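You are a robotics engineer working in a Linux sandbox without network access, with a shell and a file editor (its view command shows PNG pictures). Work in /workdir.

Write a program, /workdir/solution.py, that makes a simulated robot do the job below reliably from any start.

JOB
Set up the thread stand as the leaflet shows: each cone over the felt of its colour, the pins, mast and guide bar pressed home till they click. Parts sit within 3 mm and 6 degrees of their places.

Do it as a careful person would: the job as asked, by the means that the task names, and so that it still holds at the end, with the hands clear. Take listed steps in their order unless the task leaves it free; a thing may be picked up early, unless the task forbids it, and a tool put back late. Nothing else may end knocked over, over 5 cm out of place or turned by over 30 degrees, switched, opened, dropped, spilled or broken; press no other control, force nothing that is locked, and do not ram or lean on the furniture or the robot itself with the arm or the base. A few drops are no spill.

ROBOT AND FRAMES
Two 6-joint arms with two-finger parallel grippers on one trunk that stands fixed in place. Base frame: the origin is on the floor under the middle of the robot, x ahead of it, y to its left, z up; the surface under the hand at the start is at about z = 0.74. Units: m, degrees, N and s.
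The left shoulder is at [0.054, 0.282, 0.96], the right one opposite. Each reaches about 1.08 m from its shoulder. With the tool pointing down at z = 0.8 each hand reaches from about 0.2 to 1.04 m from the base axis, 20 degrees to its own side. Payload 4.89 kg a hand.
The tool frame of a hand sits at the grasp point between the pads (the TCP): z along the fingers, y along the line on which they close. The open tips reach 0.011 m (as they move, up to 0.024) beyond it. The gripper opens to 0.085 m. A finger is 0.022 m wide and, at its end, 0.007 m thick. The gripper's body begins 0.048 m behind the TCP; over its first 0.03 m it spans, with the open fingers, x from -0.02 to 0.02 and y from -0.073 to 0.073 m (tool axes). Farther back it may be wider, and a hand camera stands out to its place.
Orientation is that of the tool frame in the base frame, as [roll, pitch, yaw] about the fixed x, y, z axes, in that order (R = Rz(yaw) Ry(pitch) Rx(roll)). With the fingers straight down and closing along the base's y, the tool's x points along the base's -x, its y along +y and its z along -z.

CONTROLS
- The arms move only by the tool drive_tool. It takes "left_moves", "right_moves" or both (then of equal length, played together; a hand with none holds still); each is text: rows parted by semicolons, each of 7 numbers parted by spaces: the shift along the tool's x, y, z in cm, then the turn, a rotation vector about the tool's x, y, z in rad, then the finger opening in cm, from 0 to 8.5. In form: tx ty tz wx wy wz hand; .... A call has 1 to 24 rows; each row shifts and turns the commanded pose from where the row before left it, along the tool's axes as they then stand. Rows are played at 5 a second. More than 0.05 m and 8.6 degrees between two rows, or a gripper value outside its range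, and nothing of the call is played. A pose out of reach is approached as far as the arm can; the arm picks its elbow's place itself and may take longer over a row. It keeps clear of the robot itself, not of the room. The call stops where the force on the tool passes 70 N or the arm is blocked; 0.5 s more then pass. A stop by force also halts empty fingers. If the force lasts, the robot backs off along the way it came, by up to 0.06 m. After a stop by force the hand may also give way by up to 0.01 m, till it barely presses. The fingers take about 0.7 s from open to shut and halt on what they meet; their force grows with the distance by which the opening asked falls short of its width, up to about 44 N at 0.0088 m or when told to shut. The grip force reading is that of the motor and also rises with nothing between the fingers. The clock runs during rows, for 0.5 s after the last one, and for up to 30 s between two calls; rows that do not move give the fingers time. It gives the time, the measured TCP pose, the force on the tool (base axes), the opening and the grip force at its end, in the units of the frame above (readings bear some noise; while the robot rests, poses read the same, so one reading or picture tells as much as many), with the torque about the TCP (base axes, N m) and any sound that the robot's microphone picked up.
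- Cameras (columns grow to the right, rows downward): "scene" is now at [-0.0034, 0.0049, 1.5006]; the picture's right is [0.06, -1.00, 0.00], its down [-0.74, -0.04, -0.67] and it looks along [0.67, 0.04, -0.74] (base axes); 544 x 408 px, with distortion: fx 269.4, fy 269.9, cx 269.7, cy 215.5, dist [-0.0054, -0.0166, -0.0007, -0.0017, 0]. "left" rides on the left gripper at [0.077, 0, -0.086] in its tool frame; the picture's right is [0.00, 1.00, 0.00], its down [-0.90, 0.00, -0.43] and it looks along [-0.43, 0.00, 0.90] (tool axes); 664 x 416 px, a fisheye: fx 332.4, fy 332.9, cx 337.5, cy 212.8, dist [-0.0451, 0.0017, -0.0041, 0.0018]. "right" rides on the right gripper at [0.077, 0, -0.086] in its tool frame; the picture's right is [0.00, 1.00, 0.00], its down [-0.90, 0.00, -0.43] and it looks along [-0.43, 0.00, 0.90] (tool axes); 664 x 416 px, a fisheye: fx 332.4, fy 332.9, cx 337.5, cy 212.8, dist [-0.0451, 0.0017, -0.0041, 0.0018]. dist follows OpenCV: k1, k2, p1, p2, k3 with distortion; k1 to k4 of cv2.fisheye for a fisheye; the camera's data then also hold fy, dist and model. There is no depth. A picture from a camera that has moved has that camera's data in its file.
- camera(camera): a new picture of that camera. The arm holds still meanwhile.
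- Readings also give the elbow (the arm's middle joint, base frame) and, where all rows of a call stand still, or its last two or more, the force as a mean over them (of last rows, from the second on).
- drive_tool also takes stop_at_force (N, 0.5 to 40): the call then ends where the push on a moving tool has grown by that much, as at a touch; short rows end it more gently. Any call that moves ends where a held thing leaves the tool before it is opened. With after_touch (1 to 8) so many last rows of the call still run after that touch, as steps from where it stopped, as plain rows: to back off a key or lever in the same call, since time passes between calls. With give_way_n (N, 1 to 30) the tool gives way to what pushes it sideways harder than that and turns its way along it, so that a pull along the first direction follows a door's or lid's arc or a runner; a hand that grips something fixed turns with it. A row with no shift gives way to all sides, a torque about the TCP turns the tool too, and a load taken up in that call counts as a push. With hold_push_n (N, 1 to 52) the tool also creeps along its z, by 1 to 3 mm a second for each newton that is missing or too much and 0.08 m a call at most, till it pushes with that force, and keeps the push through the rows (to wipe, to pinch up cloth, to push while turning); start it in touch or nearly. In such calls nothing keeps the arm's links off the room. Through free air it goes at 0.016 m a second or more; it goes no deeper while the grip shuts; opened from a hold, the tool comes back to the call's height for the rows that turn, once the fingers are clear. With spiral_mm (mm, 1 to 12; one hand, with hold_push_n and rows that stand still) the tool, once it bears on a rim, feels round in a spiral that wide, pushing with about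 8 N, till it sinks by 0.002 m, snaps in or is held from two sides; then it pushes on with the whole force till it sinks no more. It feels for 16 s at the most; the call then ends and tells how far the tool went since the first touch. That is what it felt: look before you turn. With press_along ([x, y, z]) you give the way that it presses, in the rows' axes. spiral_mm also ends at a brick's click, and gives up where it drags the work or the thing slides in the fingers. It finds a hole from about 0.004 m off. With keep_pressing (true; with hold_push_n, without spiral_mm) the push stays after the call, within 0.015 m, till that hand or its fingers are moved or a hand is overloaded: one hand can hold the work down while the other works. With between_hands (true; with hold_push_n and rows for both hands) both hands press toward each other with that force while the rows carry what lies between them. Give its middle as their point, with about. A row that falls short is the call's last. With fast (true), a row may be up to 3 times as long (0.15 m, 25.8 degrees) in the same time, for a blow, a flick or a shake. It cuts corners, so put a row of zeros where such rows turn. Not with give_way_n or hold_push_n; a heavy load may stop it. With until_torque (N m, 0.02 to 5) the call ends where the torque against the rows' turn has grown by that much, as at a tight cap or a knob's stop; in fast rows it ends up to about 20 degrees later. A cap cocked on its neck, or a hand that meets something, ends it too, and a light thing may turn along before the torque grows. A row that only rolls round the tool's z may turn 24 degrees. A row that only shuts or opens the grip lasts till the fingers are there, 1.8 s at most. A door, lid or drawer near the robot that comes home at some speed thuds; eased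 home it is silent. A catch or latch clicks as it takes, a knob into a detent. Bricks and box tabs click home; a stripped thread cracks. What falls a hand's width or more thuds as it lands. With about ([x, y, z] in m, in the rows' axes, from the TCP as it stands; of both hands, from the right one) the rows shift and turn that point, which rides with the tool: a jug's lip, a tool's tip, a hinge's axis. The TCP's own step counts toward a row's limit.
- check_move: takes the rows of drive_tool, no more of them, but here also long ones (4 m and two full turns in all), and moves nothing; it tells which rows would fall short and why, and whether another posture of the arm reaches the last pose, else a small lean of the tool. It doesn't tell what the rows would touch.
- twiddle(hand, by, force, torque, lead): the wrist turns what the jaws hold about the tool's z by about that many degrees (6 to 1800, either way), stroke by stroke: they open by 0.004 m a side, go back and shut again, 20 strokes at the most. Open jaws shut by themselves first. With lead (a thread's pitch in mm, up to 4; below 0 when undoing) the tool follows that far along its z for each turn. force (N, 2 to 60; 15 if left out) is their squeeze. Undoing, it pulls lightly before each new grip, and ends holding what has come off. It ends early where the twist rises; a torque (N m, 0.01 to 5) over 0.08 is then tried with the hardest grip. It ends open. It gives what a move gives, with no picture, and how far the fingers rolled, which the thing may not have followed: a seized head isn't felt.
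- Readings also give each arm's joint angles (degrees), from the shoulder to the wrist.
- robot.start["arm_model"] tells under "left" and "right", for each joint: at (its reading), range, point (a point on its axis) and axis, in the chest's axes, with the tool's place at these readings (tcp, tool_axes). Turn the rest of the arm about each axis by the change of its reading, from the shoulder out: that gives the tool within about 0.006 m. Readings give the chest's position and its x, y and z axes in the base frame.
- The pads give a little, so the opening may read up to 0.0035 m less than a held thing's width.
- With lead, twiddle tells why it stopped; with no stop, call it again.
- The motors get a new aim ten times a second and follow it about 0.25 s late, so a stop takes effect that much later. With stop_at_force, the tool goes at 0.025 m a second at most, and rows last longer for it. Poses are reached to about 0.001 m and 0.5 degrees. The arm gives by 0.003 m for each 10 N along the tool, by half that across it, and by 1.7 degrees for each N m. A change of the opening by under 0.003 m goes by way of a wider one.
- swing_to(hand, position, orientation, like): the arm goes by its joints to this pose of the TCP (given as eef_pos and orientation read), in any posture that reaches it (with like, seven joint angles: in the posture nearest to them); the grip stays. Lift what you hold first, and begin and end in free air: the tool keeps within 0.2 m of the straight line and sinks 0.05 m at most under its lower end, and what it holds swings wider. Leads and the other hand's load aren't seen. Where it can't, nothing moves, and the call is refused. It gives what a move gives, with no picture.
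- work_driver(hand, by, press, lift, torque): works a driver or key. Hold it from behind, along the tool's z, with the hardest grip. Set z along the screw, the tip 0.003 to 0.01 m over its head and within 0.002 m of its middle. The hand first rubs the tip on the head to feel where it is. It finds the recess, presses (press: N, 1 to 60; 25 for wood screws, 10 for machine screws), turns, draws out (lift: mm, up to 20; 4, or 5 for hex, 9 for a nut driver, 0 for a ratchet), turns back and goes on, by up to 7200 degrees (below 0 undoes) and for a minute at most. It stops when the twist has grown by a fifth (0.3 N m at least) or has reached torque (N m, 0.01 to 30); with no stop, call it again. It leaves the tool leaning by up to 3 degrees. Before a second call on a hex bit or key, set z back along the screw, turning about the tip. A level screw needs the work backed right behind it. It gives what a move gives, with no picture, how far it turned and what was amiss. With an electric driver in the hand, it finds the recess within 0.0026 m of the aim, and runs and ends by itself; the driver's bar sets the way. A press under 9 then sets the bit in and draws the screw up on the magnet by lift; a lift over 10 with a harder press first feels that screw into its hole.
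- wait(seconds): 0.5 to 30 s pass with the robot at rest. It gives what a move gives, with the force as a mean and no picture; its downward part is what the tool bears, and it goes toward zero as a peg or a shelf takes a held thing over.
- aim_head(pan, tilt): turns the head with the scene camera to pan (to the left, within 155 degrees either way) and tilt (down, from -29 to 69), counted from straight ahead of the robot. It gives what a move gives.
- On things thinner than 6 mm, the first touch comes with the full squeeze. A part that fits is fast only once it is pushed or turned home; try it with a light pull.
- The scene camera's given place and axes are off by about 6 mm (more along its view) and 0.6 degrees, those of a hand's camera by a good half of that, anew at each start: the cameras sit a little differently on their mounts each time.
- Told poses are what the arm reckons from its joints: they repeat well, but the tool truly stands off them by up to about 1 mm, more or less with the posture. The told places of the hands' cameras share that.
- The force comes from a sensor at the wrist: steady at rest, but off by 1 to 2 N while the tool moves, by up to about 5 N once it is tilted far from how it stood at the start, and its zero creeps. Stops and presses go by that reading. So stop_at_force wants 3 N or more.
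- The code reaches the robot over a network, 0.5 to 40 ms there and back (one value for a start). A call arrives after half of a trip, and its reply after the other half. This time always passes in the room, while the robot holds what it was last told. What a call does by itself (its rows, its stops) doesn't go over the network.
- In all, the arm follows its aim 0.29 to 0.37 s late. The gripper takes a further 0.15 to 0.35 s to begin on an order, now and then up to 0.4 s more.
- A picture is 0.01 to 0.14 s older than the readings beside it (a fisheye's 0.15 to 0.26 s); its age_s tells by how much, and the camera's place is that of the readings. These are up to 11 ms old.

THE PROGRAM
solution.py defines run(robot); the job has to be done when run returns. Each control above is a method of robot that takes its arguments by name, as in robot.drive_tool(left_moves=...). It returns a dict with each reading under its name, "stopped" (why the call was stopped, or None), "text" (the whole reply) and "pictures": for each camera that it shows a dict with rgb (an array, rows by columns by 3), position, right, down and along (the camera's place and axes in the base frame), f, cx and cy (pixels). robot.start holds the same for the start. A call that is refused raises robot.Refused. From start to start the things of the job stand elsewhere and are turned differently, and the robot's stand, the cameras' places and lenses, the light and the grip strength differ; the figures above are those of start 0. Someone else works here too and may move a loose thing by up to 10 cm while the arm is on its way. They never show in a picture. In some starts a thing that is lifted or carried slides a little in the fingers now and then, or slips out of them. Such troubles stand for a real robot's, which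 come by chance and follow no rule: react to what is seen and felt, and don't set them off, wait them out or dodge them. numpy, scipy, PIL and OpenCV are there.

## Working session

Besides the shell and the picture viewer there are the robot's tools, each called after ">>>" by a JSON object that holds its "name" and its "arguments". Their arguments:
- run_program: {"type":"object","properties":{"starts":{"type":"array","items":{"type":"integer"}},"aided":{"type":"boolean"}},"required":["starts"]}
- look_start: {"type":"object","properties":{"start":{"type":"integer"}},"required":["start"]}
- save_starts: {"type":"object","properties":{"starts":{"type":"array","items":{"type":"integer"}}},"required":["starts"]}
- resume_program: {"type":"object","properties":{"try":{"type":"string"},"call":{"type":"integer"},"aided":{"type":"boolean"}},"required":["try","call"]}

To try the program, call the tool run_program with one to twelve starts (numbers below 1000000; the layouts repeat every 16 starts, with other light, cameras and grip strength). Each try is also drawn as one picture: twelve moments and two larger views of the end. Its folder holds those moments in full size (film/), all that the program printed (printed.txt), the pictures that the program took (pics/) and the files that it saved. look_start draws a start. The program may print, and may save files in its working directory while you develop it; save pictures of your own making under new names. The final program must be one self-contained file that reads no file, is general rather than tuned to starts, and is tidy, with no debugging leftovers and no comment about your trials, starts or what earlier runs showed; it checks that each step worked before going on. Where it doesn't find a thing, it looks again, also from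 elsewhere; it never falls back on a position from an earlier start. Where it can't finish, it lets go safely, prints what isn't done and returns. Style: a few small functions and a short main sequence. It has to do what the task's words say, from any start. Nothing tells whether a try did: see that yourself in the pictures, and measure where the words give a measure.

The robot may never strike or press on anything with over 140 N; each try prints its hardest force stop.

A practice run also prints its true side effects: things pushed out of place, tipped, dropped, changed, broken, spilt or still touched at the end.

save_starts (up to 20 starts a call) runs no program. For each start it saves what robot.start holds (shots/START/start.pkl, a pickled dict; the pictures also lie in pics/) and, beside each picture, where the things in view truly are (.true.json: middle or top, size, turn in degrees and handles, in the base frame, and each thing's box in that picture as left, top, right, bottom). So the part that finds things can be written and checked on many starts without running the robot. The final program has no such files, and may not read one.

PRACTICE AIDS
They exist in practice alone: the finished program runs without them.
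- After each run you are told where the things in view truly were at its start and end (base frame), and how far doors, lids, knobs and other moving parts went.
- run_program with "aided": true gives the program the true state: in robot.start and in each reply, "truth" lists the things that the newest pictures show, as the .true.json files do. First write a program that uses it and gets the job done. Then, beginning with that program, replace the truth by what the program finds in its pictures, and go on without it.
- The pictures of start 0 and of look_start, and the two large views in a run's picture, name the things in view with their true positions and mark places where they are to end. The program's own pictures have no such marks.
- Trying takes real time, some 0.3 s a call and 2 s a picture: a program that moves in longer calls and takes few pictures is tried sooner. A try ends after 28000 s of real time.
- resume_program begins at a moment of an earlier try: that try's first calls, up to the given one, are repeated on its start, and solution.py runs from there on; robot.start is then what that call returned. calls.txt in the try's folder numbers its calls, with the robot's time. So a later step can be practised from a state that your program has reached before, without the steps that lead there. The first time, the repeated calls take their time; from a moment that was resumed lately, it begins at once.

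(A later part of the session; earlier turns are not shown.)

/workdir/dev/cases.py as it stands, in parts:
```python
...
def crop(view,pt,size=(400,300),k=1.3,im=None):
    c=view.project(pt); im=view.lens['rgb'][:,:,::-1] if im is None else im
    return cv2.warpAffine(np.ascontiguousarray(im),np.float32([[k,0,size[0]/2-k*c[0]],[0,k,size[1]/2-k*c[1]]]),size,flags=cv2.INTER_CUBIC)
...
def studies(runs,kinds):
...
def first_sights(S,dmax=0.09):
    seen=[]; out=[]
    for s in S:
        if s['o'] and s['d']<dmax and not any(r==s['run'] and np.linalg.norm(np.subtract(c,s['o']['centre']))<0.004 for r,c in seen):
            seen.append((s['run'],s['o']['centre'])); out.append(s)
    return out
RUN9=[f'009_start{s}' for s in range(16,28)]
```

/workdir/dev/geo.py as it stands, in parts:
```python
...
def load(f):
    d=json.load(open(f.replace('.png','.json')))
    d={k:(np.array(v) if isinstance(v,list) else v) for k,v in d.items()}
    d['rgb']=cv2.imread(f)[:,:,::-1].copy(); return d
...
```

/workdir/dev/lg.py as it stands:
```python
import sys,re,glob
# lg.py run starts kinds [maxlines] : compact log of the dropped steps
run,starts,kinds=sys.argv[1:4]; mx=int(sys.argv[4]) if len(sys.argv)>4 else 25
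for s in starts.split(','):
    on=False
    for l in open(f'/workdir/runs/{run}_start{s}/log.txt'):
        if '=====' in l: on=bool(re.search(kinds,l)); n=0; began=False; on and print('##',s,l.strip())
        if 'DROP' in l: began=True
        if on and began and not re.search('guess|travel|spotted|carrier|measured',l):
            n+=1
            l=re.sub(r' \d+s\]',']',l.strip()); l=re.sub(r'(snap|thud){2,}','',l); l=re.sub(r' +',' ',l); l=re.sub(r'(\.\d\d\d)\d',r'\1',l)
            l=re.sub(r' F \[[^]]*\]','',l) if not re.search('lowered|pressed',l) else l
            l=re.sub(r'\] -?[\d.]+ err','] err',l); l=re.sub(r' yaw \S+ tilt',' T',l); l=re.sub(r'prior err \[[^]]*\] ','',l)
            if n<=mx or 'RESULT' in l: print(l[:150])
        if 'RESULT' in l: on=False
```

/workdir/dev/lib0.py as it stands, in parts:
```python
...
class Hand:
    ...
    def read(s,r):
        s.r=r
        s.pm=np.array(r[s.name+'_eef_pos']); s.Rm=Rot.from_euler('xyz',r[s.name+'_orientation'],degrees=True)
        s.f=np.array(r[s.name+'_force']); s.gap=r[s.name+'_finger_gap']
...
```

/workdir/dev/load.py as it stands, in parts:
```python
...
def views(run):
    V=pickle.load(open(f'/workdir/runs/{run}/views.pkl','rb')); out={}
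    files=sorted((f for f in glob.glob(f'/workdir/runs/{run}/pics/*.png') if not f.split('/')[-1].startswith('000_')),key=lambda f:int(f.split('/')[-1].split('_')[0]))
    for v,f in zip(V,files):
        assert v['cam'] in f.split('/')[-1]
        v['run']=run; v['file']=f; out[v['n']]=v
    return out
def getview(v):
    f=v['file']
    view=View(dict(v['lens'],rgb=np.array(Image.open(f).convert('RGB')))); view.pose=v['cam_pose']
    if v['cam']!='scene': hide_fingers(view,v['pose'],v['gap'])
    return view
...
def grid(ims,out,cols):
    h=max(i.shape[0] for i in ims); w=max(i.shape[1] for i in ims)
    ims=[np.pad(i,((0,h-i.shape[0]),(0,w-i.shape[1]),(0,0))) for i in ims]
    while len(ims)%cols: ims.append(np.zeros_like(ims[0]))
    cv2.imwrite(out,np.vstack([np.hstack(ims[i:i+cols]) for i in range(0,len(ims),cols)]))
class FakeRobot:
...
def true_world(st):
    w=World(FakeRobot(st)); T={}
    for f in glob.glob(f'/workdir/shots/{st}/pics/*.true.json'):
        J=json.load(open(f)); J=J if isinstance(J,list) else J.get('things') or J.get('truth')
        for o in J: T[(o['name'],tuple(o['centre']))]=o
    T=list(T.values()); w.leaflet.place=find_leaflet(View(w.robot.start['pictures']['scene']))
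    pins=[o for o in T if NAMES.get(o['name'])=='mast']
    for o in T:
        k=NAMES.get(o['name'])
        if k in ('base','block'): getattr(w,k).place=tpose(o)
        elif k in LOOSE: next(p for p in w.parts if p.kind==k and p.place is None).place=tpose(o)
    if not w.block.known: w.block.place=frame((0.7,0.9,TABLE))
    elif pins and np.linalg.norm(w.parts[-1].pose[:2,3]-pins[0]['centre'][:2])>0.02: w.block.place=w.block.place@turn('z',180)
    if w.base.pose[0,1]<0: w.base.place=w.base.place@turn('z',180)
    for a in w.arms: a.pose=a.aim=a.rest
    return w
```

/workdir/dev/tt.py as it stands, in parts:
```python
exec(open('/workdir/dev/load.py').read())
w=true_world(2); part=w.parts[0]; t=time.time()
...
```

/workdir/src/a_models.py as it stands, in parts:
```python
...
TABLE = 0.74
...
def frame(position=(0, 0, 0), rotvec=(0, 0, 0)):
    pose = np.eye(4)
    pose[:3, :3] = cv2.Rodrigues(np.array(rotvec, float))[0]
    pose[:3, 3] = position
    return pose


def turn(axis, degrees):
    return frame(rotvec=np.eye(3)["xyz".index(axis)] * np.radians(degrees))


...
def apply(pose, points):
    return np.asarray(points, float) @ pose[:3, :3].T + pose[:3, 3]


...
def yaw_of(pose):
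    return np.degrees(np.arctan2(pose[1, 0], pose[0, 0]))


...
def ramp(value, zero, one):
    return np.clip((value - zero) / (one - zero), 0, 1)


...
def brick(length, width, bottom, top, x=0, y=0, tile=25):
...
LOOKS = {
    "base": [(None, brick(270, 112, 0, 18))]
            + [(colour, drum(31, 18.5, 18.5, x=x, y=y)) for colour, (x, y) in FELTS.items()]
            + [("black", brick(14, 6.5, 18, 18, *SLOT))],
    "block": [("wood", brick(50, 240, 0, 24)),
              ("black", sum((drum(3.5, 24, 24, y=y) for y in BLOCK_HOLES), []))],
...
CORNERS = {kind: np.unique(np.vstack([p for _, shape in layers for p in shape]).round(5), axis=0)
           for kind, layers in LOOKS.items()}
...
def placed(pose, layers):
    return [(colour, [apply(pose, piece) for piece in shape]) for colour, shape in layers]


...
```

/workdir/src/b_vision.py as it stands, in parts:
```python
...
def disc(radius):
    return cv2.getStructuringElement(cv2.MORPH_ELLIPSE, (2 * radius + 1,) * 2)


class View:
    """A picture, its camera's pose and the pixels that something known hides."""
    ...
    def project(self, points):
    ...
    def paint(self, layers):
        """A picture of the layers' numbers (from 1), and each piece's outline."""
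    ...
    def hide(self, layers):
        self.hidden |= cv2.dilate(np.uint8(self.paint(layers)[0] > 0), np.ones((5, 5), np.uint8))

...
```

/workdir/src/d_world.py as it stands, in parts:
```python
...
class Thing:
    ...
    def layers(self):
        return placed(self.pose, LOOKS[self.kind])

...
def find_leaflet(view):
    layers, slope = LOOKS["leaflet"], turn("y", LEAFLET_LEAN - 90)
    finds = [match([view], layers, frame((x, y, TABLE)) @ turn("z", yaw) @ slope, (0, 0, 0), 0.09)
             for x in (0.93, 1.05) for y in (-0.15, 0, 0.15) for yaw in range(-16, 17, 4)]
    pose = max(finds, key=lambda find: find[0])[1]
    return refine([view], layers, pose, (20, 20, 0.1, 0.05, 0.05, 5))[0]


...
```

View /workdir/o.png

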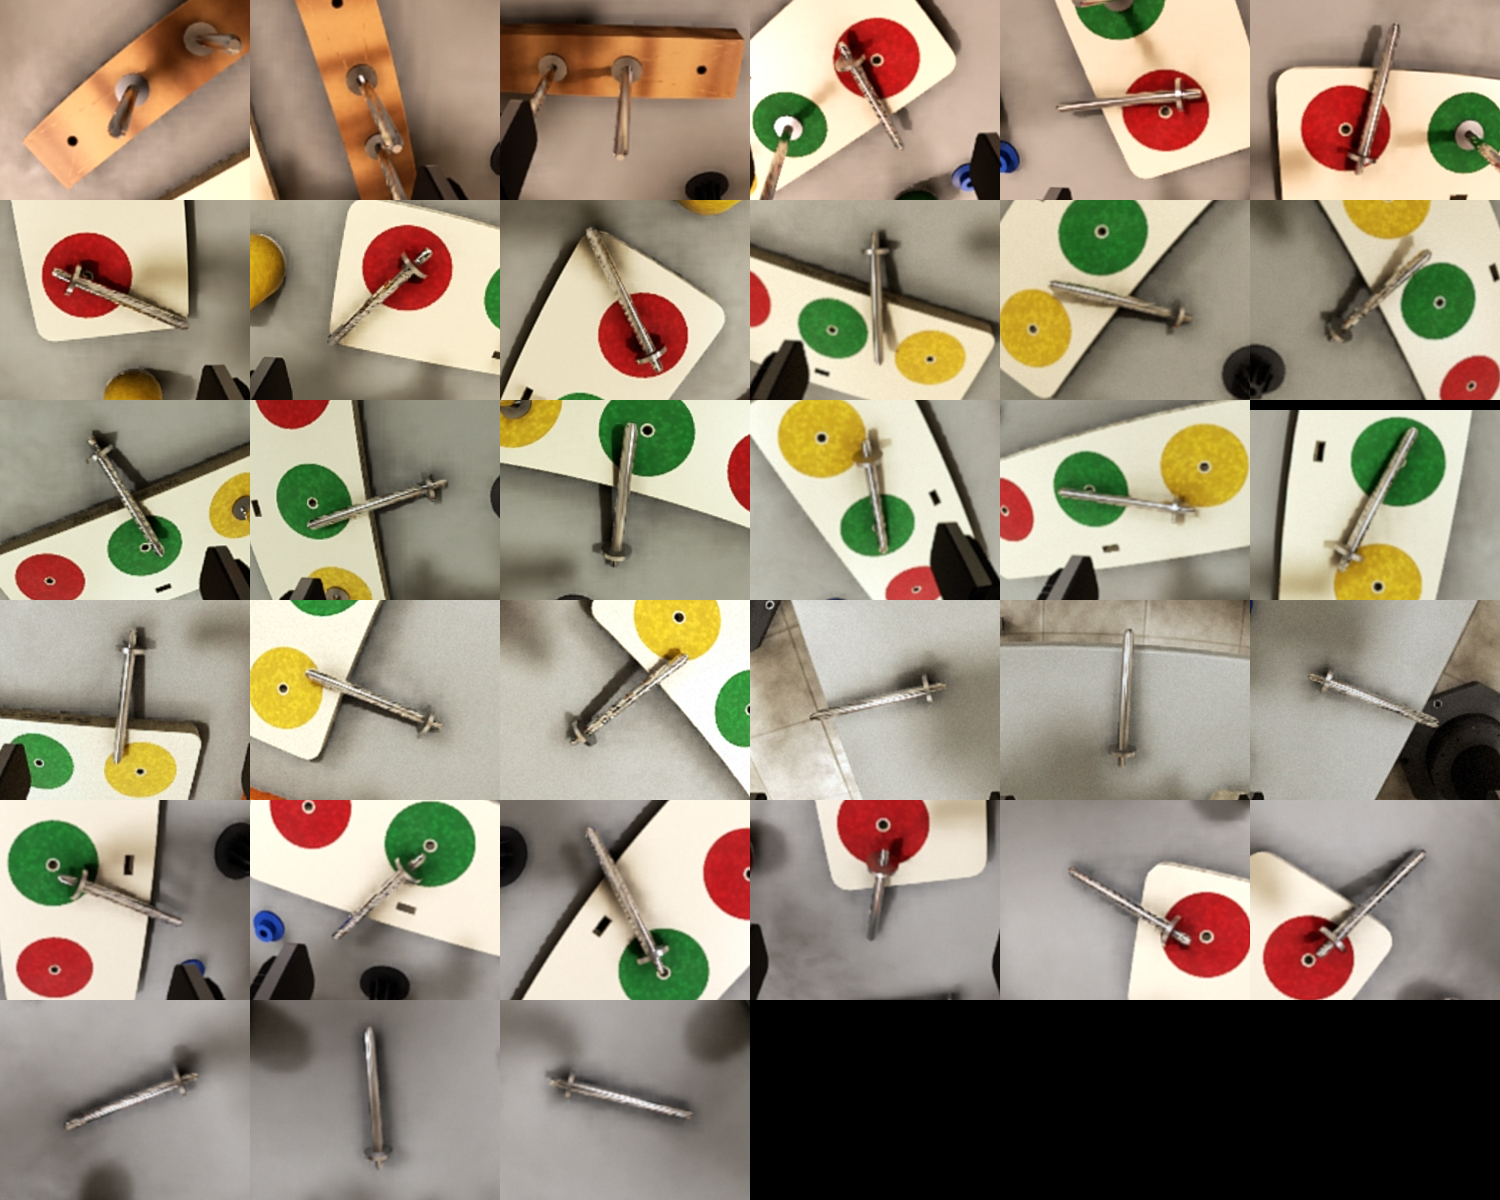

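```bash
cd /workdir && cat > dev/t2.py <<'EOF'
exec(open('/workdir/dev/load.py').read())
ims=[]
for st in range(16):
    run=f'009_start{16+st}' if st<12 else f'008_start{st}' if st<14 else None
    v=getview([v for v in views(run).values() if v['cam']=='scene'][0]) if run else View(FakeRobot(st).start['pictures']['scene'])
    L=find_leaflet(v)
    xs=np.arange(1.3,0.2,-0.005); ys=np.arange(0.95,-0.95,-0.005)
    P=np.stack([*np.meshgrid(xs,ys,indexing='ij'),np.full((len(xs),len(ys)),TABLE)],-1)
    px=np.float32(v.project(P)); im=cv2.remap(v.lens['rgb'][:,:,::-1].copy(),px[...,0],px[...,1],cv2.INTER_LINEAR)
    f=lambda p:(int((0.95-p[1])/0.005),int((1.3-p[0])/0.005))
    cv2.rectangle(im,f((0.36,0.6)),f((1.1,-0.6)),(0,255,0),1)
    F=frame(L[:3,3])@turn('z',yaw_of(L)); cv2.polylines(im,[np.int32([f(apply(F,p)) for p in [(0,-.21,0),(0,.21,0),(0,0,0),(-0.55,0,0)]])],False,(0,0,255),1)
    cv2.putText(im,f'{st}',(5,15),0,0.5,(255,255,255)); ims.append(im); print(st,L[:2,3].round(3),round(yaw_of(L),1),end='; ')
grid(ims,'/workdir/o.png',4)
EOF
python3 dev/t2.py
```

```text
0 [ 0.934 -0.02 ] -0.1; 1 [1.064 0.069] 2.9; 2 [1.028 0.065] 1.5; 3 [0.95  0.185] -5.4; 4 [1.048 0.029] -4.8; 5 [0.901 0.118] -2.2; 6 [0.955 0.179] 1.4; 7 [ 1.009 -0.072] 0.9; 8 [0.986 0.069] 0.8; 9 [0.985 0.088] -0.5; 10 [0.933 0.132] -2.4; 11 [ 1.007 -0.077] 2.9; 12 [1.061 0.008] 2.5; 13 [0.89  0.129] 1.9; 14 [ 1.007 -0.021] 10.9; 15 [0.931 0.163] -4.8; 
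```

View /workdir/o.png

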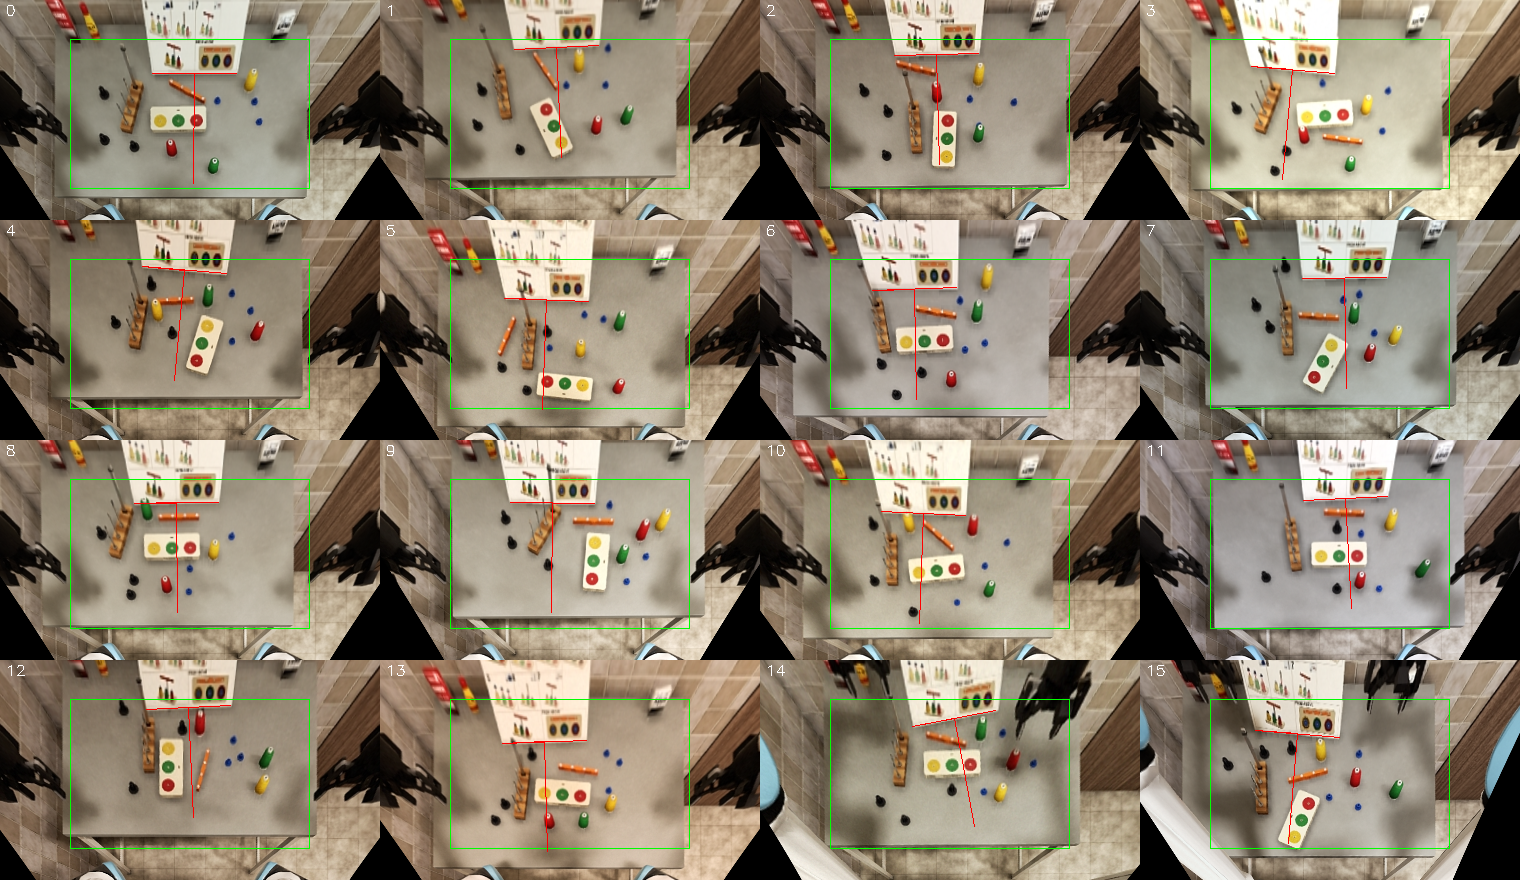

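```bash
cd /workdir && cat > dev/t2.py <<'EOF'
exec(open('/workdir/dev/load.py').read()); exec(open('/workdir/dev/cases.py').read())
S=first_sights(studies(RUN9,('pin','mast'))); ims=[]
def shiny(view,w):
    lay=[]
    for c in (w.base,w.block):
        size=CORNERS[c.kind].max(0)*1000
        L=LOOKS[c.kind]; lay+=placed(c.pose,L[:1]+[(None,brick(size[0]*2,size[1]*2,size[2],size[2]))]+L[1:])
    labels=view.paint(lay)[0]
    known=cv2.morphologyEx(labels,cv2.MORPH_GRADIENT,disc(3))>0
    known|=(labels==1)|(view.hidden>0)
    hue, saturation, value = cv2.split(cv2.cvtColor(view.rgb, cv2.COLOR_RGB2HSV))
    level = np.sqrt(view.rgb.mean(2))
    detail = np.abs(level - cv2.GaussianBlur(level, (0, 0), 1.2))
    like = (ramp(detail / (np.median(detail) + 0.002), 2.5, 7)*ramp(saturation,0.6,0.4)*~known).astype(np.float32)
    like = cv2.dilate(like, disc(4))
    faces = binary_fill_holes(like > 0.5) * cv2.morphologyEx(like, cv2.MORPH_CLOSE, disc(9))
    return cv2.erode(np.maximum(like, faces), disc(5))
for s in S:
    if s['o']['tilt']<30: continue
    print(s['run'],s['n'],s['kind'],s['o']['centre'],s['o']['tilt'],round(s['d'],3))
    if s['kind']=='pin' and s['o']['centre'][2]<0.75: continue
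    if s['kind']=='mast' and s['o']['centre'][2]<0.751: continue
    for v in s['views']:
        view=getview(v); w=s['world']
        for p in w.parts:
            if p.known: view.hide(p.layers())
        L=shiny(view,w); im=view.lens['rgb'][:,:,::-1].copy(); im[...,0]=np.uint8(L*255); im[...,1:]=im[...,1:]*(1-0.8*L[...,None])
        ims.append(crop(view,s['o']['centre'],(250,200),0.9,im))
grid(ims,'/workdir/o.png',6)
EOF
python3 dev/t2.py
```

```text
009_start17 384 mast [0.612, 0.199, 0.746] 91 0.073
009_start18 291 pin [0.656, -0.009, 0.764] 97 0.04
009_start18 580 mast [0.697, 0.095, 0.771] 93 0.057
009_start19 92 pin [0.75, -0.091, 0.766] 95 0.028
009_start20 54 pin [0.708, -0.04, 0.762] 73 0.048
009_start20 158 pin [0.687, -0.026, 0.76] 76 0.044
009_start22 351 mast [0.794, 0.254, 0.758] 100 0.035
009_start23 409 mast [0.75, 0.043, 0.754] 84 0.004
009_start24 53 pin [0.742, 0.105, 0.766] 95 0.062
009_start25 54 pin [0.751, -0.061, 0.758] 80 0.038
009_start25 119 pin [0.457, -0.26, 0.747] 95 0.003
009_start25 433 mast [0.681, 0.042, 0.746] 91 0.075
009_start27 99 pin [0.757, -0.075, 0.764] 96 0.054
009_start27 264 pin [0.693, -0.197, 0.758] 107 0.06
009_start27 276 pin [0.709, -0.34, 0.748] 94 0.003
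```

View /workdir/o.png

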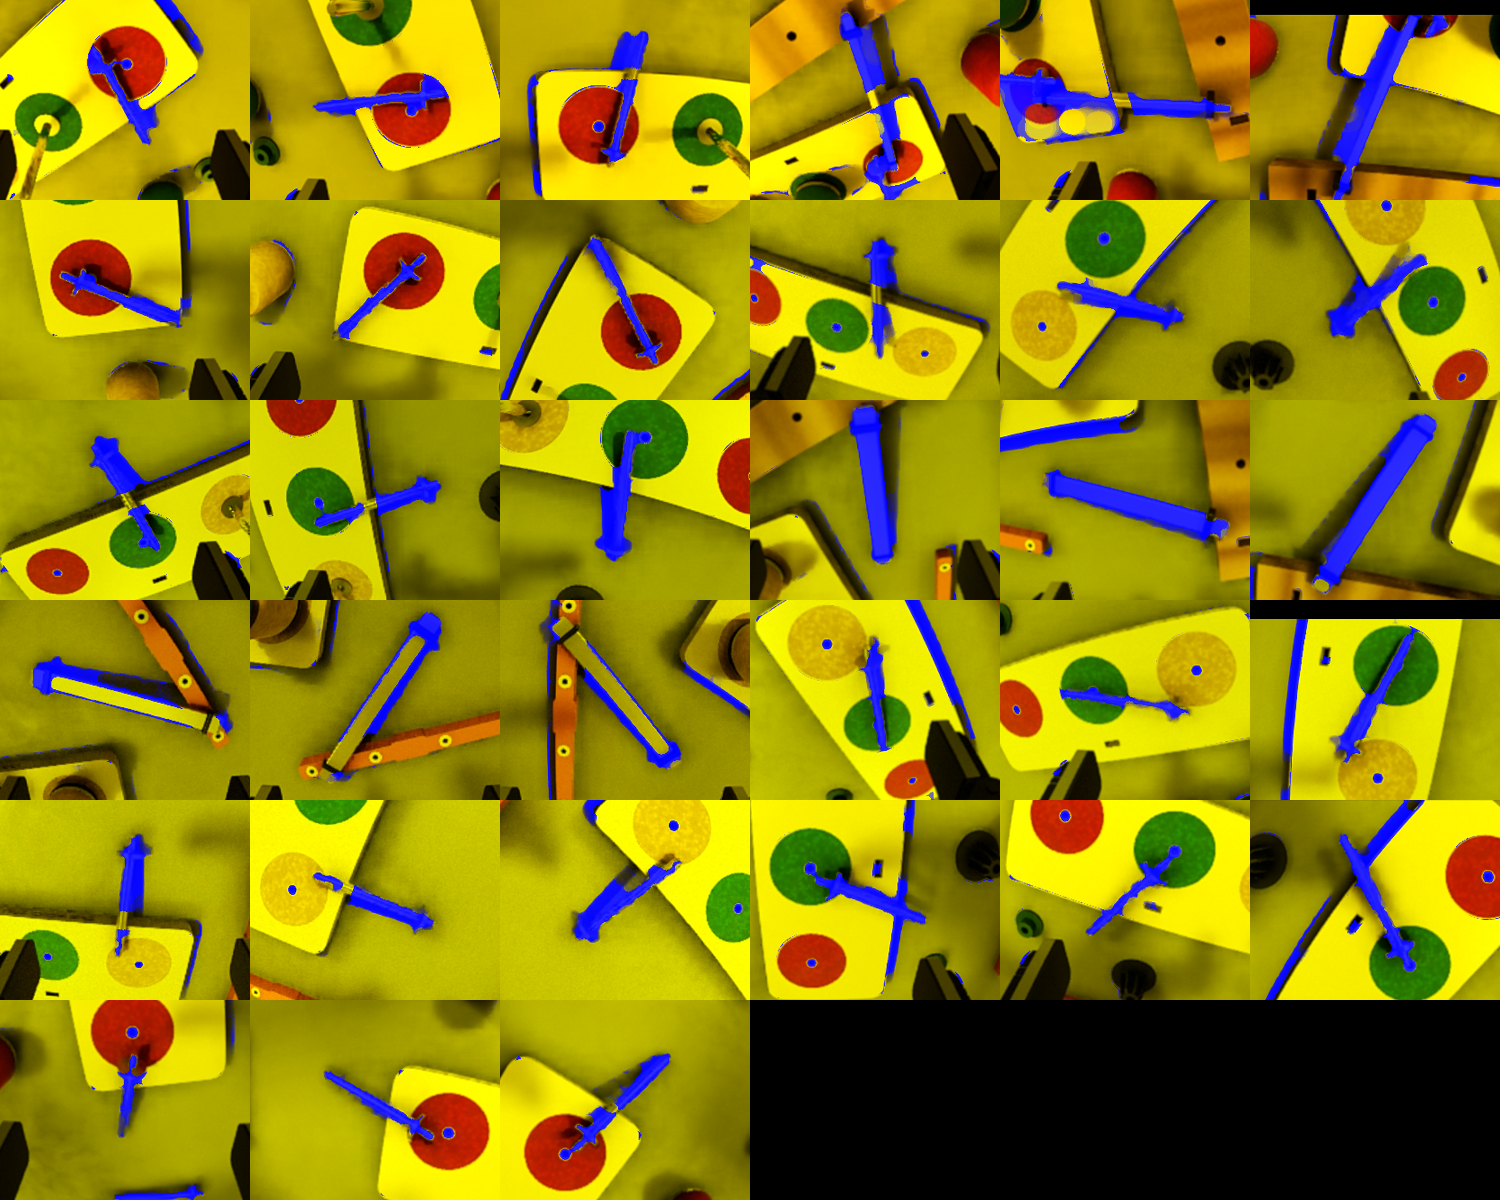

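```bash
cd /workdir && python3 dev/lg.py 009 16,23,24,25,27 pin 200 | grep -v -E "study .*pin 0\.[0-4]|drive .* gap 0.0 |slipped" | awk '/^##/{n=0} {n++} n<=17 || /RESULT/' | cut -c1-125
```

```text
## 23 [34 76s] ===== pin 0
[46] DROP pin row 7 of 10
[46] drive right [ 0.649 -0.006 0.871] gap 0.008 heard None | test drop
[46] TROUBLE test drop
[49] in hand 0.00 pin gap 0.008 shift [0. 0. 0.] rot [ 0. -0. -0.] err(tool) [ -4.6 0.6 -26.1] tilt 6 vs 0.1
[49] again 0.89 pin gap 0.008 shift [ 1.4 -0.6 21.2] rot [ 0.1 0.8 -0. ] err(tool) [-3.9 0.2 -4.9] tilt 6 vs 1.0
[51] lowered pin gap 0.008 F [-1.4 0.7 1. ] off [-0.3 0.2 15. ]
[53] lowered pin gap 0.008 F [-0.7 0.4 1.2] off [ 1.3 0.3 15. ]
[55] lowered pin gap 0.008 F [0.1 0.3 1. ] off [ 1.1 1. 15.1]
[57] lowered pin gap 0.008 F [-0.4 -0.1 1. ] off [-1. 0.8 15. ]
[59] lowered pin gap 0.008 F [-1.4 0.3 0.7] off [-0.5 1. 14.7]
[61] lowered pin gap 0.008 F [ 0.2 -0.1 -4.4] off [-1.4 -1.2 8.6]
[62] pressed pin gap 0.007 F [-1.4 -0.9 13.9] off [ 0.1 -0.3 -6.6]
[63] drive right [ 0.649 -0.005 0.82 ] gap 0.007 heard snap |
[63] pressed pin gap 0.007 F [-0.6 1.4 12.6] off [ 0.2 0.4 -38.7] snap
[67] seated pin 0.85 [ 0.649 -0.005 0.746] err [ 1.3 1. -0.1] T 2
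[67] RESULT pin 0 dropped True 2 65s
## 24 [34 92s] ===== pin 0
[44] DROP pin row 6 of 9
[206] TROUBLE the pin is nowhere to be seen
[206] RESULT pin 0 dropped False 2 529s
## 25 [34 82s] ===== pin 0
[44] DROP pin row 6 of 15
[54] study tilt 82 pin 0.73 [ 0.758 -0.009 0.751 ] err [ 0.4 -0.4 0.6] T 80
[66] study tilt 77 pin 0.74 [ 0.757 -0.010 0.748] err [ 0.2 -0.2 1.9] T 80
[100] turnover pin: right cost 7.0 tilt 77->77 leans 40 40 rolls -48 2 [ 0.459 -0.26 0.778]
[104] shut pin gap 0.007
[119] study tilt 96 pin 0.85 [ 0.508 -0.259 0.753] err [-0.5 -0.2 1. ] T 95
[144] plan pin: left cost 1.4 lean 56 roll -55
[150] shut pin gap 0.007
[155] in hand 0.00 pin gap 0.007 shift [0. 0. 0.] rot [-0. -0. 0.] err(tool) [ 0.2 0.5 -1. ] tilt 1 vs 0.2
[155] again 0.88 pin gap 0.007 shift [-3.3 0.1 2.3] rot [-0. 0.1 -0. ] err(tool) [-3.1 0.6 1.3] tilt 1 vs 0.1
[157] lowered pin gap 0.007 F [ 2.2 -3.4 3. ] off [-0.6 -0.6 6.9]
[158] pressed pin gap 0.008 F [ 2. -2.9 16.5] off [ 0.9 -0.9 -5.4]
[159] pressed pin gap 0.008 F [-0.2 -1.9 20.9] off [ 0.9 -0.8 -33.6]
[160] pressed pin gap 0.007 F [ 1.7 3.9 29.8] off [ 3.2 2.3 -47.8]
[161] TROUBLE the pin did not click
[164] in hand 0.00 pin gap 0.007 shift [0. 0. 0.] rot [0. 0. 0.] err(tool) [-28.8 0.9 42.3] tilt 38 vs 0.2
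[203] RESULT pin 0 dropped False 10 393s
## 27 [79 194s] ===== pin 1
[89] DROP pin row 12 of 13
[99] study tilt 94 pin 0.59 [ 0.701 -0.049 0.769] err [-8.5 3.6 1.2] T 96
[178] plan pin: right cost 7.6 lean 64 roll -148
[184] shut pin gap 0.007
[190] in hand 0.00 pin gap 0.007 shift [0. 0. 0.] rot [-0. -0. 0.] err(tool) [-8.8 0.3 3.3] tilt 2 vs 0.2
[190] again 0.75 pin gap 0.007 shift [-3.9 0.1 1.3] rot [-0. -0.4 -0. ] err(tool) [-12.5 0.4 4.8] tilt 2 vs 0.6
[192] lowered pin gap 0.007 F [-1.4 1. 1.6] off [-0.4 0.8 -7. ]
[193] TROUBLE the pin did not click
[196] in hand 0.00 pin gap 0.007 shift [0. 0. 0.] rot [0. 0. 0.] err(tool) [-12.6 0.4 5.7] tilt 1 vs 0.3
[196] again 0.88 pin gap 0.007 shift [-4.9 0. -0.5] rot [-0. -1.5 -0. ] err(tool) [-16.9 0.4 6.4] tilt 1 vs 1.4
[198] lowered pin gap 0.007 F [-1.2 -0.3 -0.6] off [ 0.6 -0.6 -7.1]
[199] TROUBLE the pin did not click
[202] in hand 0.00 pin gap 0.007 shift [0. 0. 0.] rot [0. 0. 0.] err(tool) [-16.3 0.5 5.6] tilt 1 vs 0.3
[202] again 1.00 pin gap 0.007 shift [ 5.6 -0.2 7.8] rot [0. 7.2 0. ] err(tool) [-13.8 0.3 7.5] tilt 1 vs 7.5
[205] in hand 1.00 pin gap 0.007 shift [-2.1 -0.1 -0.5] rot [ 0. -0.2 0. ] err(tool) [-16.2 -0.3 8. ] tilt 7 vs 0.3
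[207] lowered pin gap 0.007 F [-1.5 0.4 -0.1] off [ 0.2 -0.1 -6.3]
[238] RESULT pin 1 dropped False 10 395s
## 27 [243 604s] ===== pin 2
[253] DROP pin row 10 of 13
[264] study tilt 104 pin 0.58 [ 0.711 -0.128 0.776] err [ 5.9 19.2 5.2] T 107
[276] study tilt 93 pin 1.02 [ 0.762 -0.341 0.751] err [ 1. -0.4 0.9] T 94
[276] plan pin: right cost 0.8 lean 53 roll -4
[280] shut pin gap 0.007
[285] in hand 0.00 pin gap 0.007 shift [0. 0. 0.] rot [-0. -0. -0.] err(tool) [-1.6 0.6 -1.1] tilt 2 vs 0.2
[285] again 0.02 pin gap 0.007 shift [0. 0. 0.] rot [-0. -0. -0.] err(tool) [-1.6 0.6 -1.1] tilt 2 vs 0.2
[287] lowered pin gap 0.007 F [-1.6 0.7 -4. ] off [ 0.1 -0.3 6.9]
[288] drive right [ 0.722 -0.151 0.821] gap 0.007 heard snap |
[288] pressed pin gap 0.007 F [-1.7 1.5 20.4] off [ 0.6 -0. -3.1] snap
[292] seated pin 0.95 [ 0.706 -0.139 0.746] err [ 0.4 -1.3 1.2] T 0
[292] RESULT pin 2 dropped True 2 132s
```

```bash
cd /workdir && python3 dev/lg.py 009 17,18,19,22,23,25,27 mast 200 | grep -v -E "study .*mast 0\.[0-3]|drive .* gap 0.0 " | awk '/^##/{n=0} {n++} n<=14 || /RESULT/' | cut -c1-125
```

```text
## 17 [364 657s] ===== mast 12
[375] DROP mast row 8 of 14
[375] TROUBLE the mast slipped out of the fingers
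[396] study tilt 92 mast 0.76 [0.691 0.183 0.745] err [ 0.4 1.4 -2.8] T 91
[417] plan mast: left cost 3.4 lean 62 roll 4
[421] shut mast gap 0.014
[427] in hand 0.42 mast gap 0.014 shift [-1.9 -0.6 -0.5] rot [-0. -0.2 -0.1] err(tool) [-0.9 -0.3 2.5] tilt 1 vs 0.2
[427] again 0.90 mast gap 0.014 shift [-2.6 -0.7 0.4] rot [-0.1 0.9 0. ] err(tool) [-2.3 -0.3 2.1] tilt 1 vs 1.1
[429] lowered mast gap 0.014 F [ 3.9 -0.9 -0.8] off [-0.1 -0.3 8.7]
[430] pressed mast gap 0.014 F [ 3.2 -0.8 24.6] off [ 1.2 -1.4 8.4]
[431] pressed mast gap 0.014 F [ 3.5 -1.1 29.2] off [ 1.7 -1.6 3. ]
[432] pressed mast gap 0.014 F [ 2.9 -1.7 29.5] off [ 2.3 -1.8 -4. ]
[433] TROUBLE the mast did not click
[436] in hand 0.18 mast gap 0.014 shift [ 1. -0. 0.3] rot [-0. 0.1 0. ] err(tool) [-11.9 -0.8 8.5] tilt 1 vs 0.2
[482] RESULT mast 12 dropped False 10 300s
## 18 [560 1460s] ===== mast 12
[571] DROP mast row 2 of 17
[571] TROUBLE the mast slipped out of the fingers
[580] study tilt 89 mast 0.50 [0.685 0.033 0.766] err [ 8. 16.4 -3.2] T 93
[592] study tilt 89 mast 0.53 [0.730 0.192 0.773] err [12. 20.3 3.9] T 93
[671] plan mast: left cost 4.4 lean 69 roll -98
[675] shut mast gap 0.006
[680] in hand 0.00 mast gap 0.006 shift [0. 0. 0.] rot [-0. -0. -0.] err(tool) [-22.8 -0.7 4.8] tilt 4 vs 0.1
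[680] again 0.41 mast gap 0.006 shift [-18.3 -0.3 7.8] rot [ 0. 0.4 -0. ] err(tool) [-41.3 -1. 12.1] tilt 4 vs 0.3
[688] in hand 0.00 mast gap 0.006 shift [0. 0. 0.] rot [-0. -0. 0.] err(tool) [-22.4 -0.5 4.5] tilt 4 vs 0.3
[688] again 0.48 mast gap 0.006 shift [-19. 0.2 6.8] rot [0. 0. 0.] err(tool) [-41.4 -0.3 11.3] tilt 4 vs 0.3
[690] lowered mast gap 0.006 F [3.6 0.5 1.5] off [-0.8 0. -8.3]
[691] TROUBLE the mast did not click
[691] RESULT mast 12 dropped False 3 453s
## 22 [331 614s] ===== mast 12
[342] DROP mast row 1 of 11
[342] TROUBLE the mast slipped out of the fingers
[351] study tilt 101 mast 0.93 [0.813 0.331 0.776] err [2.2 0.7 2.6] T 100
[363] study tilt 101 mast 0.92 [0.813 0.331 0.775] err [2.1 0.6 2.5] T 100
[373] plan mast: left cost 4.9 lean 51 roll 80
[378] shut mast gap 0.014
[384] in hand 0.20 mast gap 0.014 shift [-0.6 0.6 0. ] rot [-0. -0. 0.1] err(tool) [ 1.2 0.3 -1.4] tilt 0 vs 0.2
[384] again 0.25 mast gap 0.014 shift [13.4 -0.2 7. ] rot [ 0. 0.9 -0. ] err(tool) [14.4 -0.3 6.6] tilt 0 vs 0.9
[386] lowered mast gap 0.014 F [ 2.9 -0.6 1.6] off [ 0.7 0. 10.8]
[388] lowered mast gap 0.014 F [ 3.4 -1.1 1.5] off [ 0.9 -0.1 10.5]
[390] lowered mast gap 0.014 F [ 3.5 -0.3 1.8] off [ 1.2 0.9 10.6]
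[392] lowered mast gap 0.014 F [ 3. -0.6 1.9] off [-0.5 1.2 10.6]
[394] lowered mast gap 0.014 F [ 2.7 -0.5 1.2] off [-1.7 0.3 10.6]
[509] RESULT mast 12 dropped False 10 329s
## 23 [377 685s] ===== mast 12
[388] DROP mast row 10 of 24
[388] TROUBLE the mast slipped out of the fingers
[409] study tilt 84 mast 0.86 [0.703 0.106 0.746] err [2.9 1. 2. ] T 84
[419] TROUBLE no hand can get at the mast
[429] study tilt 84 mast 0.85 [0.704 0.105 0.747] err [3.7 0. 2.1] T 84
[441] TROUBLE no hand can get at the mast
[451] study tilt 84 mast 0.88 [0.703 0.107 0.746] err [2.6 1.3 1.4] T 84
[463] TROUBLE no hand can get at the mast
[473] study tilt 84 mast 0.86 [0.703 0.107 0.747] err [2.7 1.3 1.9] T 84
[485] TROUBLE no hand can get at the mast
[495] study tilt 84 mast 0.87 [0.703 0.107 0.746] err [2.6 1.4 1.7] T 84
[507] TROUBLE no hand can get at the mast
[507] RESULT mast 12 dropped False 6 528s
## 25 [355 716s] ===== mast 12
[366] DROP mast row 9 of 20
[366] TROUBLE the mast slipped out of the fingers
[433] study tilt 90 mast 0.44 [0.725 0.033 0.748] err [-34.1 8.3 2.5] T 91
[456] study tilt 91 mast 0.64 [0.757 0.025 0.747] err [-2.4 0.9 0.5] T 91
[466] plan mast: right cost 1.1 lean 51 roll 42
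[470] shut mast gap 0.014
[476] in hand 0.61 mast gap 0.014 shift [-1.4 0. 0.1] rot [ 0. 0.1 -0. ] err(tool) [ 1.5 -0. -2.7] tilt 0 vs 0.3
[476] again 0.71 mast gap 0.014 shift [-3. -0.2 1.9] rot [ 0.1 -0.1 -0.1] err(tool) [ 0.1 -0.2 -0.7] tilt 0 vs 0.2
[478] lowered mast gap 0.014 F [-0.2 4. 0.4] off [ 0.2 0.3 10.7]
[480] lowered mast gap 0.014 F [-0.2 4.3 1.4] off [ 2.2 -0.6 11.2]
[482] lowered mast gap 0.014 F [-0.5 3.7 1.1] off [-0.5 1.8 10.8]
[484] lowered mast gap 0.014 F [-0.4 3.6 2.1] off [ 0.1 0.7 10.9]
[486] lowered mast gap 0.014 F [-0.4 3.7 1.8] off [-1.6 0.2 10.9]
[516] RESULT mast 12 dropped False 2 496s
## 27 [449 1008s] ===== mast 12
[460] DROP mast row 9 of 11
[460] drive left [ 0.732 -0.065 0.911] gap 0.018 heard None | test drop
[460] TROUBLE test drop
[463] in hand 0.20 mast gap 0.018 shift [ 0.4 0.1 -0. ] rot [-0. 0.1 0. ] err(tool) [ 0.3 -9.3 -23.8] tilt 7 vs 0.2
[463] again 0.64 mast gap 0.018 shift [-18.9 0. 14.1] rot [-0. -9. 0.] err(tool) [-6.1 -9.4 -8.6] tilt 7 vs 9.0
[466] in hand 0.37 mast gap 0.018 shift [ 0.4 -0. 0. ] rot [-0. 0.2 0. ] err(tool) [-5.7 -8.1 -9.2] tilt 11 vs 0.4
[466] again 0.53 mast gap 0.018 shift [2.3 0. 2.8] rot [-0. 1.6 0. ] err(tool) [-5.7 -8.1 -6.7] tilt 11 vs 1.7
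[468] lowered mast gap 0.018 F [0.4 0.7 1.4] off [ 0.3 -0.4 17.3]
[470] lowered mast gap 0.018 F [0.1 0.3 1.2] off [ 1.3 -0.7 17.1]
[472] lowered mast gap 0.018 F [0.7 0.5 1. ] off [ 0.8 2.5 17.3]
[474] lowered mast gap 0.018 F [0.4 0.6 1.1] off [-1.2 0.6 17. ]
[476] lowered mast gap 0.018 F [0.7 0.8 1.7] off [-1.4 0.4 17. ]
[478] lowered mast gap 0.018 F [0.3 0.4 1.2] off [ 0. -1.8 17.3]
[540] RESULT mast 12 dropped False 10 115s
```

```bash
cd /workdir && python3 dev/lg.py 009 16,21,24,26 bar 200 | grep -v -E "drive .* gap 0.0 " | awk '/^##/{n=0} {n++} n<=14 || /RESULT/' | cut -c1-130; grep -h RESULT runs/009*/log.txt | grep -v -E "pin|mast|bar" | cut -d' ' -f4- | tr '\n' ';'; grep -h "touched" runs/009*/log.txt | cut -c1-80 | head -12; grep -h "RESULT.*plain" runs/009*/log.txt
```

```text
## 16 [336 606s] ===== bar 13
[348] DROP bar row 8 of 14
[348] TROUBLE the bar slipped out of the fingers
[358] study tilt 175 bar 0.43 [0.760 0.004 0.771] err [-8.2 -4.8 15.3] T 0
[370] study tilt 1 bar 0.96 [0.766 0.008 0.741] err [-1.7 -1.4 1.8] T 0
[370] plan bar: right cost 8.5 lean 8 roll -69
[386] study tilt 2 bar 0.98 [0.765 0.008 0.741] err [-1.8 -1.3 1.6] T 0
[386] plan bar: right cost 8.3 lean 8 roll -69
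[402] study tilt 1 bar 0.98 [0.766 0.008 0.741] err [-1.8 -1.3 1.6] T 0
[402] plan bar: right cost 8.4 lean 8 roll -69
[418] study tilt 0 bar 0.99 [0.766 0.008 0.741] err [-1.6 -1.3 2.1] T 0
[418] plan bar: right cost 8.6 lean 8 roll -69
[434] study tilt 1 bar 0.96 [0.766 0.008 0.740] err [-1.6 -1.2 1.4] T 0
[434] plan bar: right cost 8.6 lean 8 roll -69
[471] RESULT bar 13 dropped False 8 479s
## 21 [332 588s] ===== bar 13
[342] DROP bar row 1 of 18
[342] TROUBLE the bar slipped out of the fingers
[351] study tilt 1 bar 1.19 [0.714 0.322 0.74 ] err [-0.4 1.4 0.5] T 0
[351] plan bar: left cost 1.7 lean 0 roll 24
[357] shut bar gap 0.018 snap
[362] in hand 0.83 bar gap 0.018 shift [ 0.5 -0.9 -0.2] rot [ 0. -0. -0.3] err(tool) [ 1.2 -0.5 -0.8] tilt 0 vs 0.3 snap
[364] drive left [0.422 0.036 0.923] gap 0.018 heard snap | stopped in row 6 (left hand): the force on the tool changed by as much
[364] lowered bar gap 0.018 F [ 0. -0.3 -2.6] off [-0.4 0.7 0.8] snap
[368] seated bar 0.92 [0.421 0.035 0.896] err [-0.2 0.6 1.1] T 0
[368] RESULT bar 13 dropped True 2 82s
## 24 [420 969s] ===== bar 13
[430] DROP bar row 6 of 11
[430] TROUBLE the bar slipped out of the fingers
[439] study tilt 0 bar 0.00 [0.745 0.088 0.74 ] err [-96.1 28.9 0.5] T 0
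[451] study tilt 1 bar 1.05 [0.840 0.059 0.740] err [-1. -0.6 1.1] T 0
[451] plan bar: right cost 10.8 lean 24 roll -76
[459] shut bar gap 0.018
[464] in hand 0.23 bar gap 0.018 shift [-0.4 -0.5 -0.1] rot [ 0. -0.1 0.9] err(tool) [-0.3 0. -1. ] tilt 1 vs 0.6
[464] again 0.38 bar gap 0.018 shift [-0.5 -0.5 5.4] rot [ 0.3 -8.5 0.9] err(tool) [0.8 0. 4. ] tilt 1 vs 8.6
[477] study tilt 0 bar 1.38 [ 0.580 -0.260 0.740] err [-0.9 -0.4 0.8] T 0
[477] plan bar: left cost 2.0 lean 0 roll -41
[485] shut bar gap 0.018 snap
[490] in hand 0.68 bar gap 0.018 shift [-1.7 -0.1 0.2] rot [-0. -0.3 -0. ] err(tool) [-0.8 -0.7 -1.3] tilt 0 vs 0.3 snap
[490] again 0.72 bar gap 0.018 shift [-1.7 -0.1 0.3] rot [-0. -0.4 -0. ] err(tool) [-0.9 -0.7 -1.2] tilt 0 vs 0.4 snap
[496] RESULT bar 13 dropped True 3 208s
## 26 [350 655s] ===== bar 13
[362] DROP bar row 10 of 16
[362] TROUBLE the bar slipped out of the fingers
[372] study tilt 179 bar 0.09 [0.677 0.019 0.775] err [-250.2 21.7 18.3] T 90
[385] study tilt 106 bar 1.06 [ 0.922 -0.002 0.749] err [ 2.6 -0.3 -1.8] T 90
[385] TROUBLE no hand can get at the bar
[395] study tilt 108 bar 1.04 [ 0.922 -0.002 0.749] err [ 2.8 -0.4 -2. ] T 90
[395] TROUBLE no hand can get at the bar
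[405] study tilt 107 bar 1.12 [ 0.922 -0.001 0.750] err [ 2.5 -0.1 -1.2] T 90
[405] TROUBLE no hand can get at the bar
[415] study tilt 107 bar 1.09 [ 0.922 -0.002 0.749] err [ 2.7 -0.3 -1.7] T 90
[415] TROUBLE no hand can get at the bar
[425] study tilt 90 bar 1.20 [ 0.936 -0.002 0.749] err [ 0.1 -0. 0.4] T 90
[425] TROUBLE no hand can get at the bar
[465] RESULT bar 13 dropped False 10 425s
yellow cone 6 dropped True 3 129s;green cone 7 dropped True 2 63s;cap 10 plain True 2 46s;holder 5 dropped True 2 87s;yellow cone 6 dropped True 3 161s;green cone 7 plain True 2 82s;holder 3 dropped True 2 86s;holder 3 dropped True 3 164s;green cone 7 dropped True 3 153s;yellow cone 6 dropped True 3 153s;holder 3 dropped True 2 86s;red cone 8 dropped True 2 66s;cap 9 dropped True 2 59s;yellow cone 6 dropped True 3 155s;green cone 7 dropped True 2 102s;holder 5 dropped True 4 212s;cap 10 dropped True 2 91s;cap 11 dropped True 2 76s;holder 3 dropped True 3 105s;green cone 7 dropped True 2 77s;cap 11 dropped True 2 56s;holder 5 plain True 3 129s;[138 250s] RESULT pin 2 plain False 10 85s
[318 576s] RESULT cap 10 plain True 2 46s
[293 544s] RESULT green cone 7 plain True 2 82s
[587 1486s] RESULT mast 12 plain True 2 34s
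[305 765s] RESULT pin 1 plain False 10 128s
[379 896s] RESULT holder 5 plain True 3 129s
```

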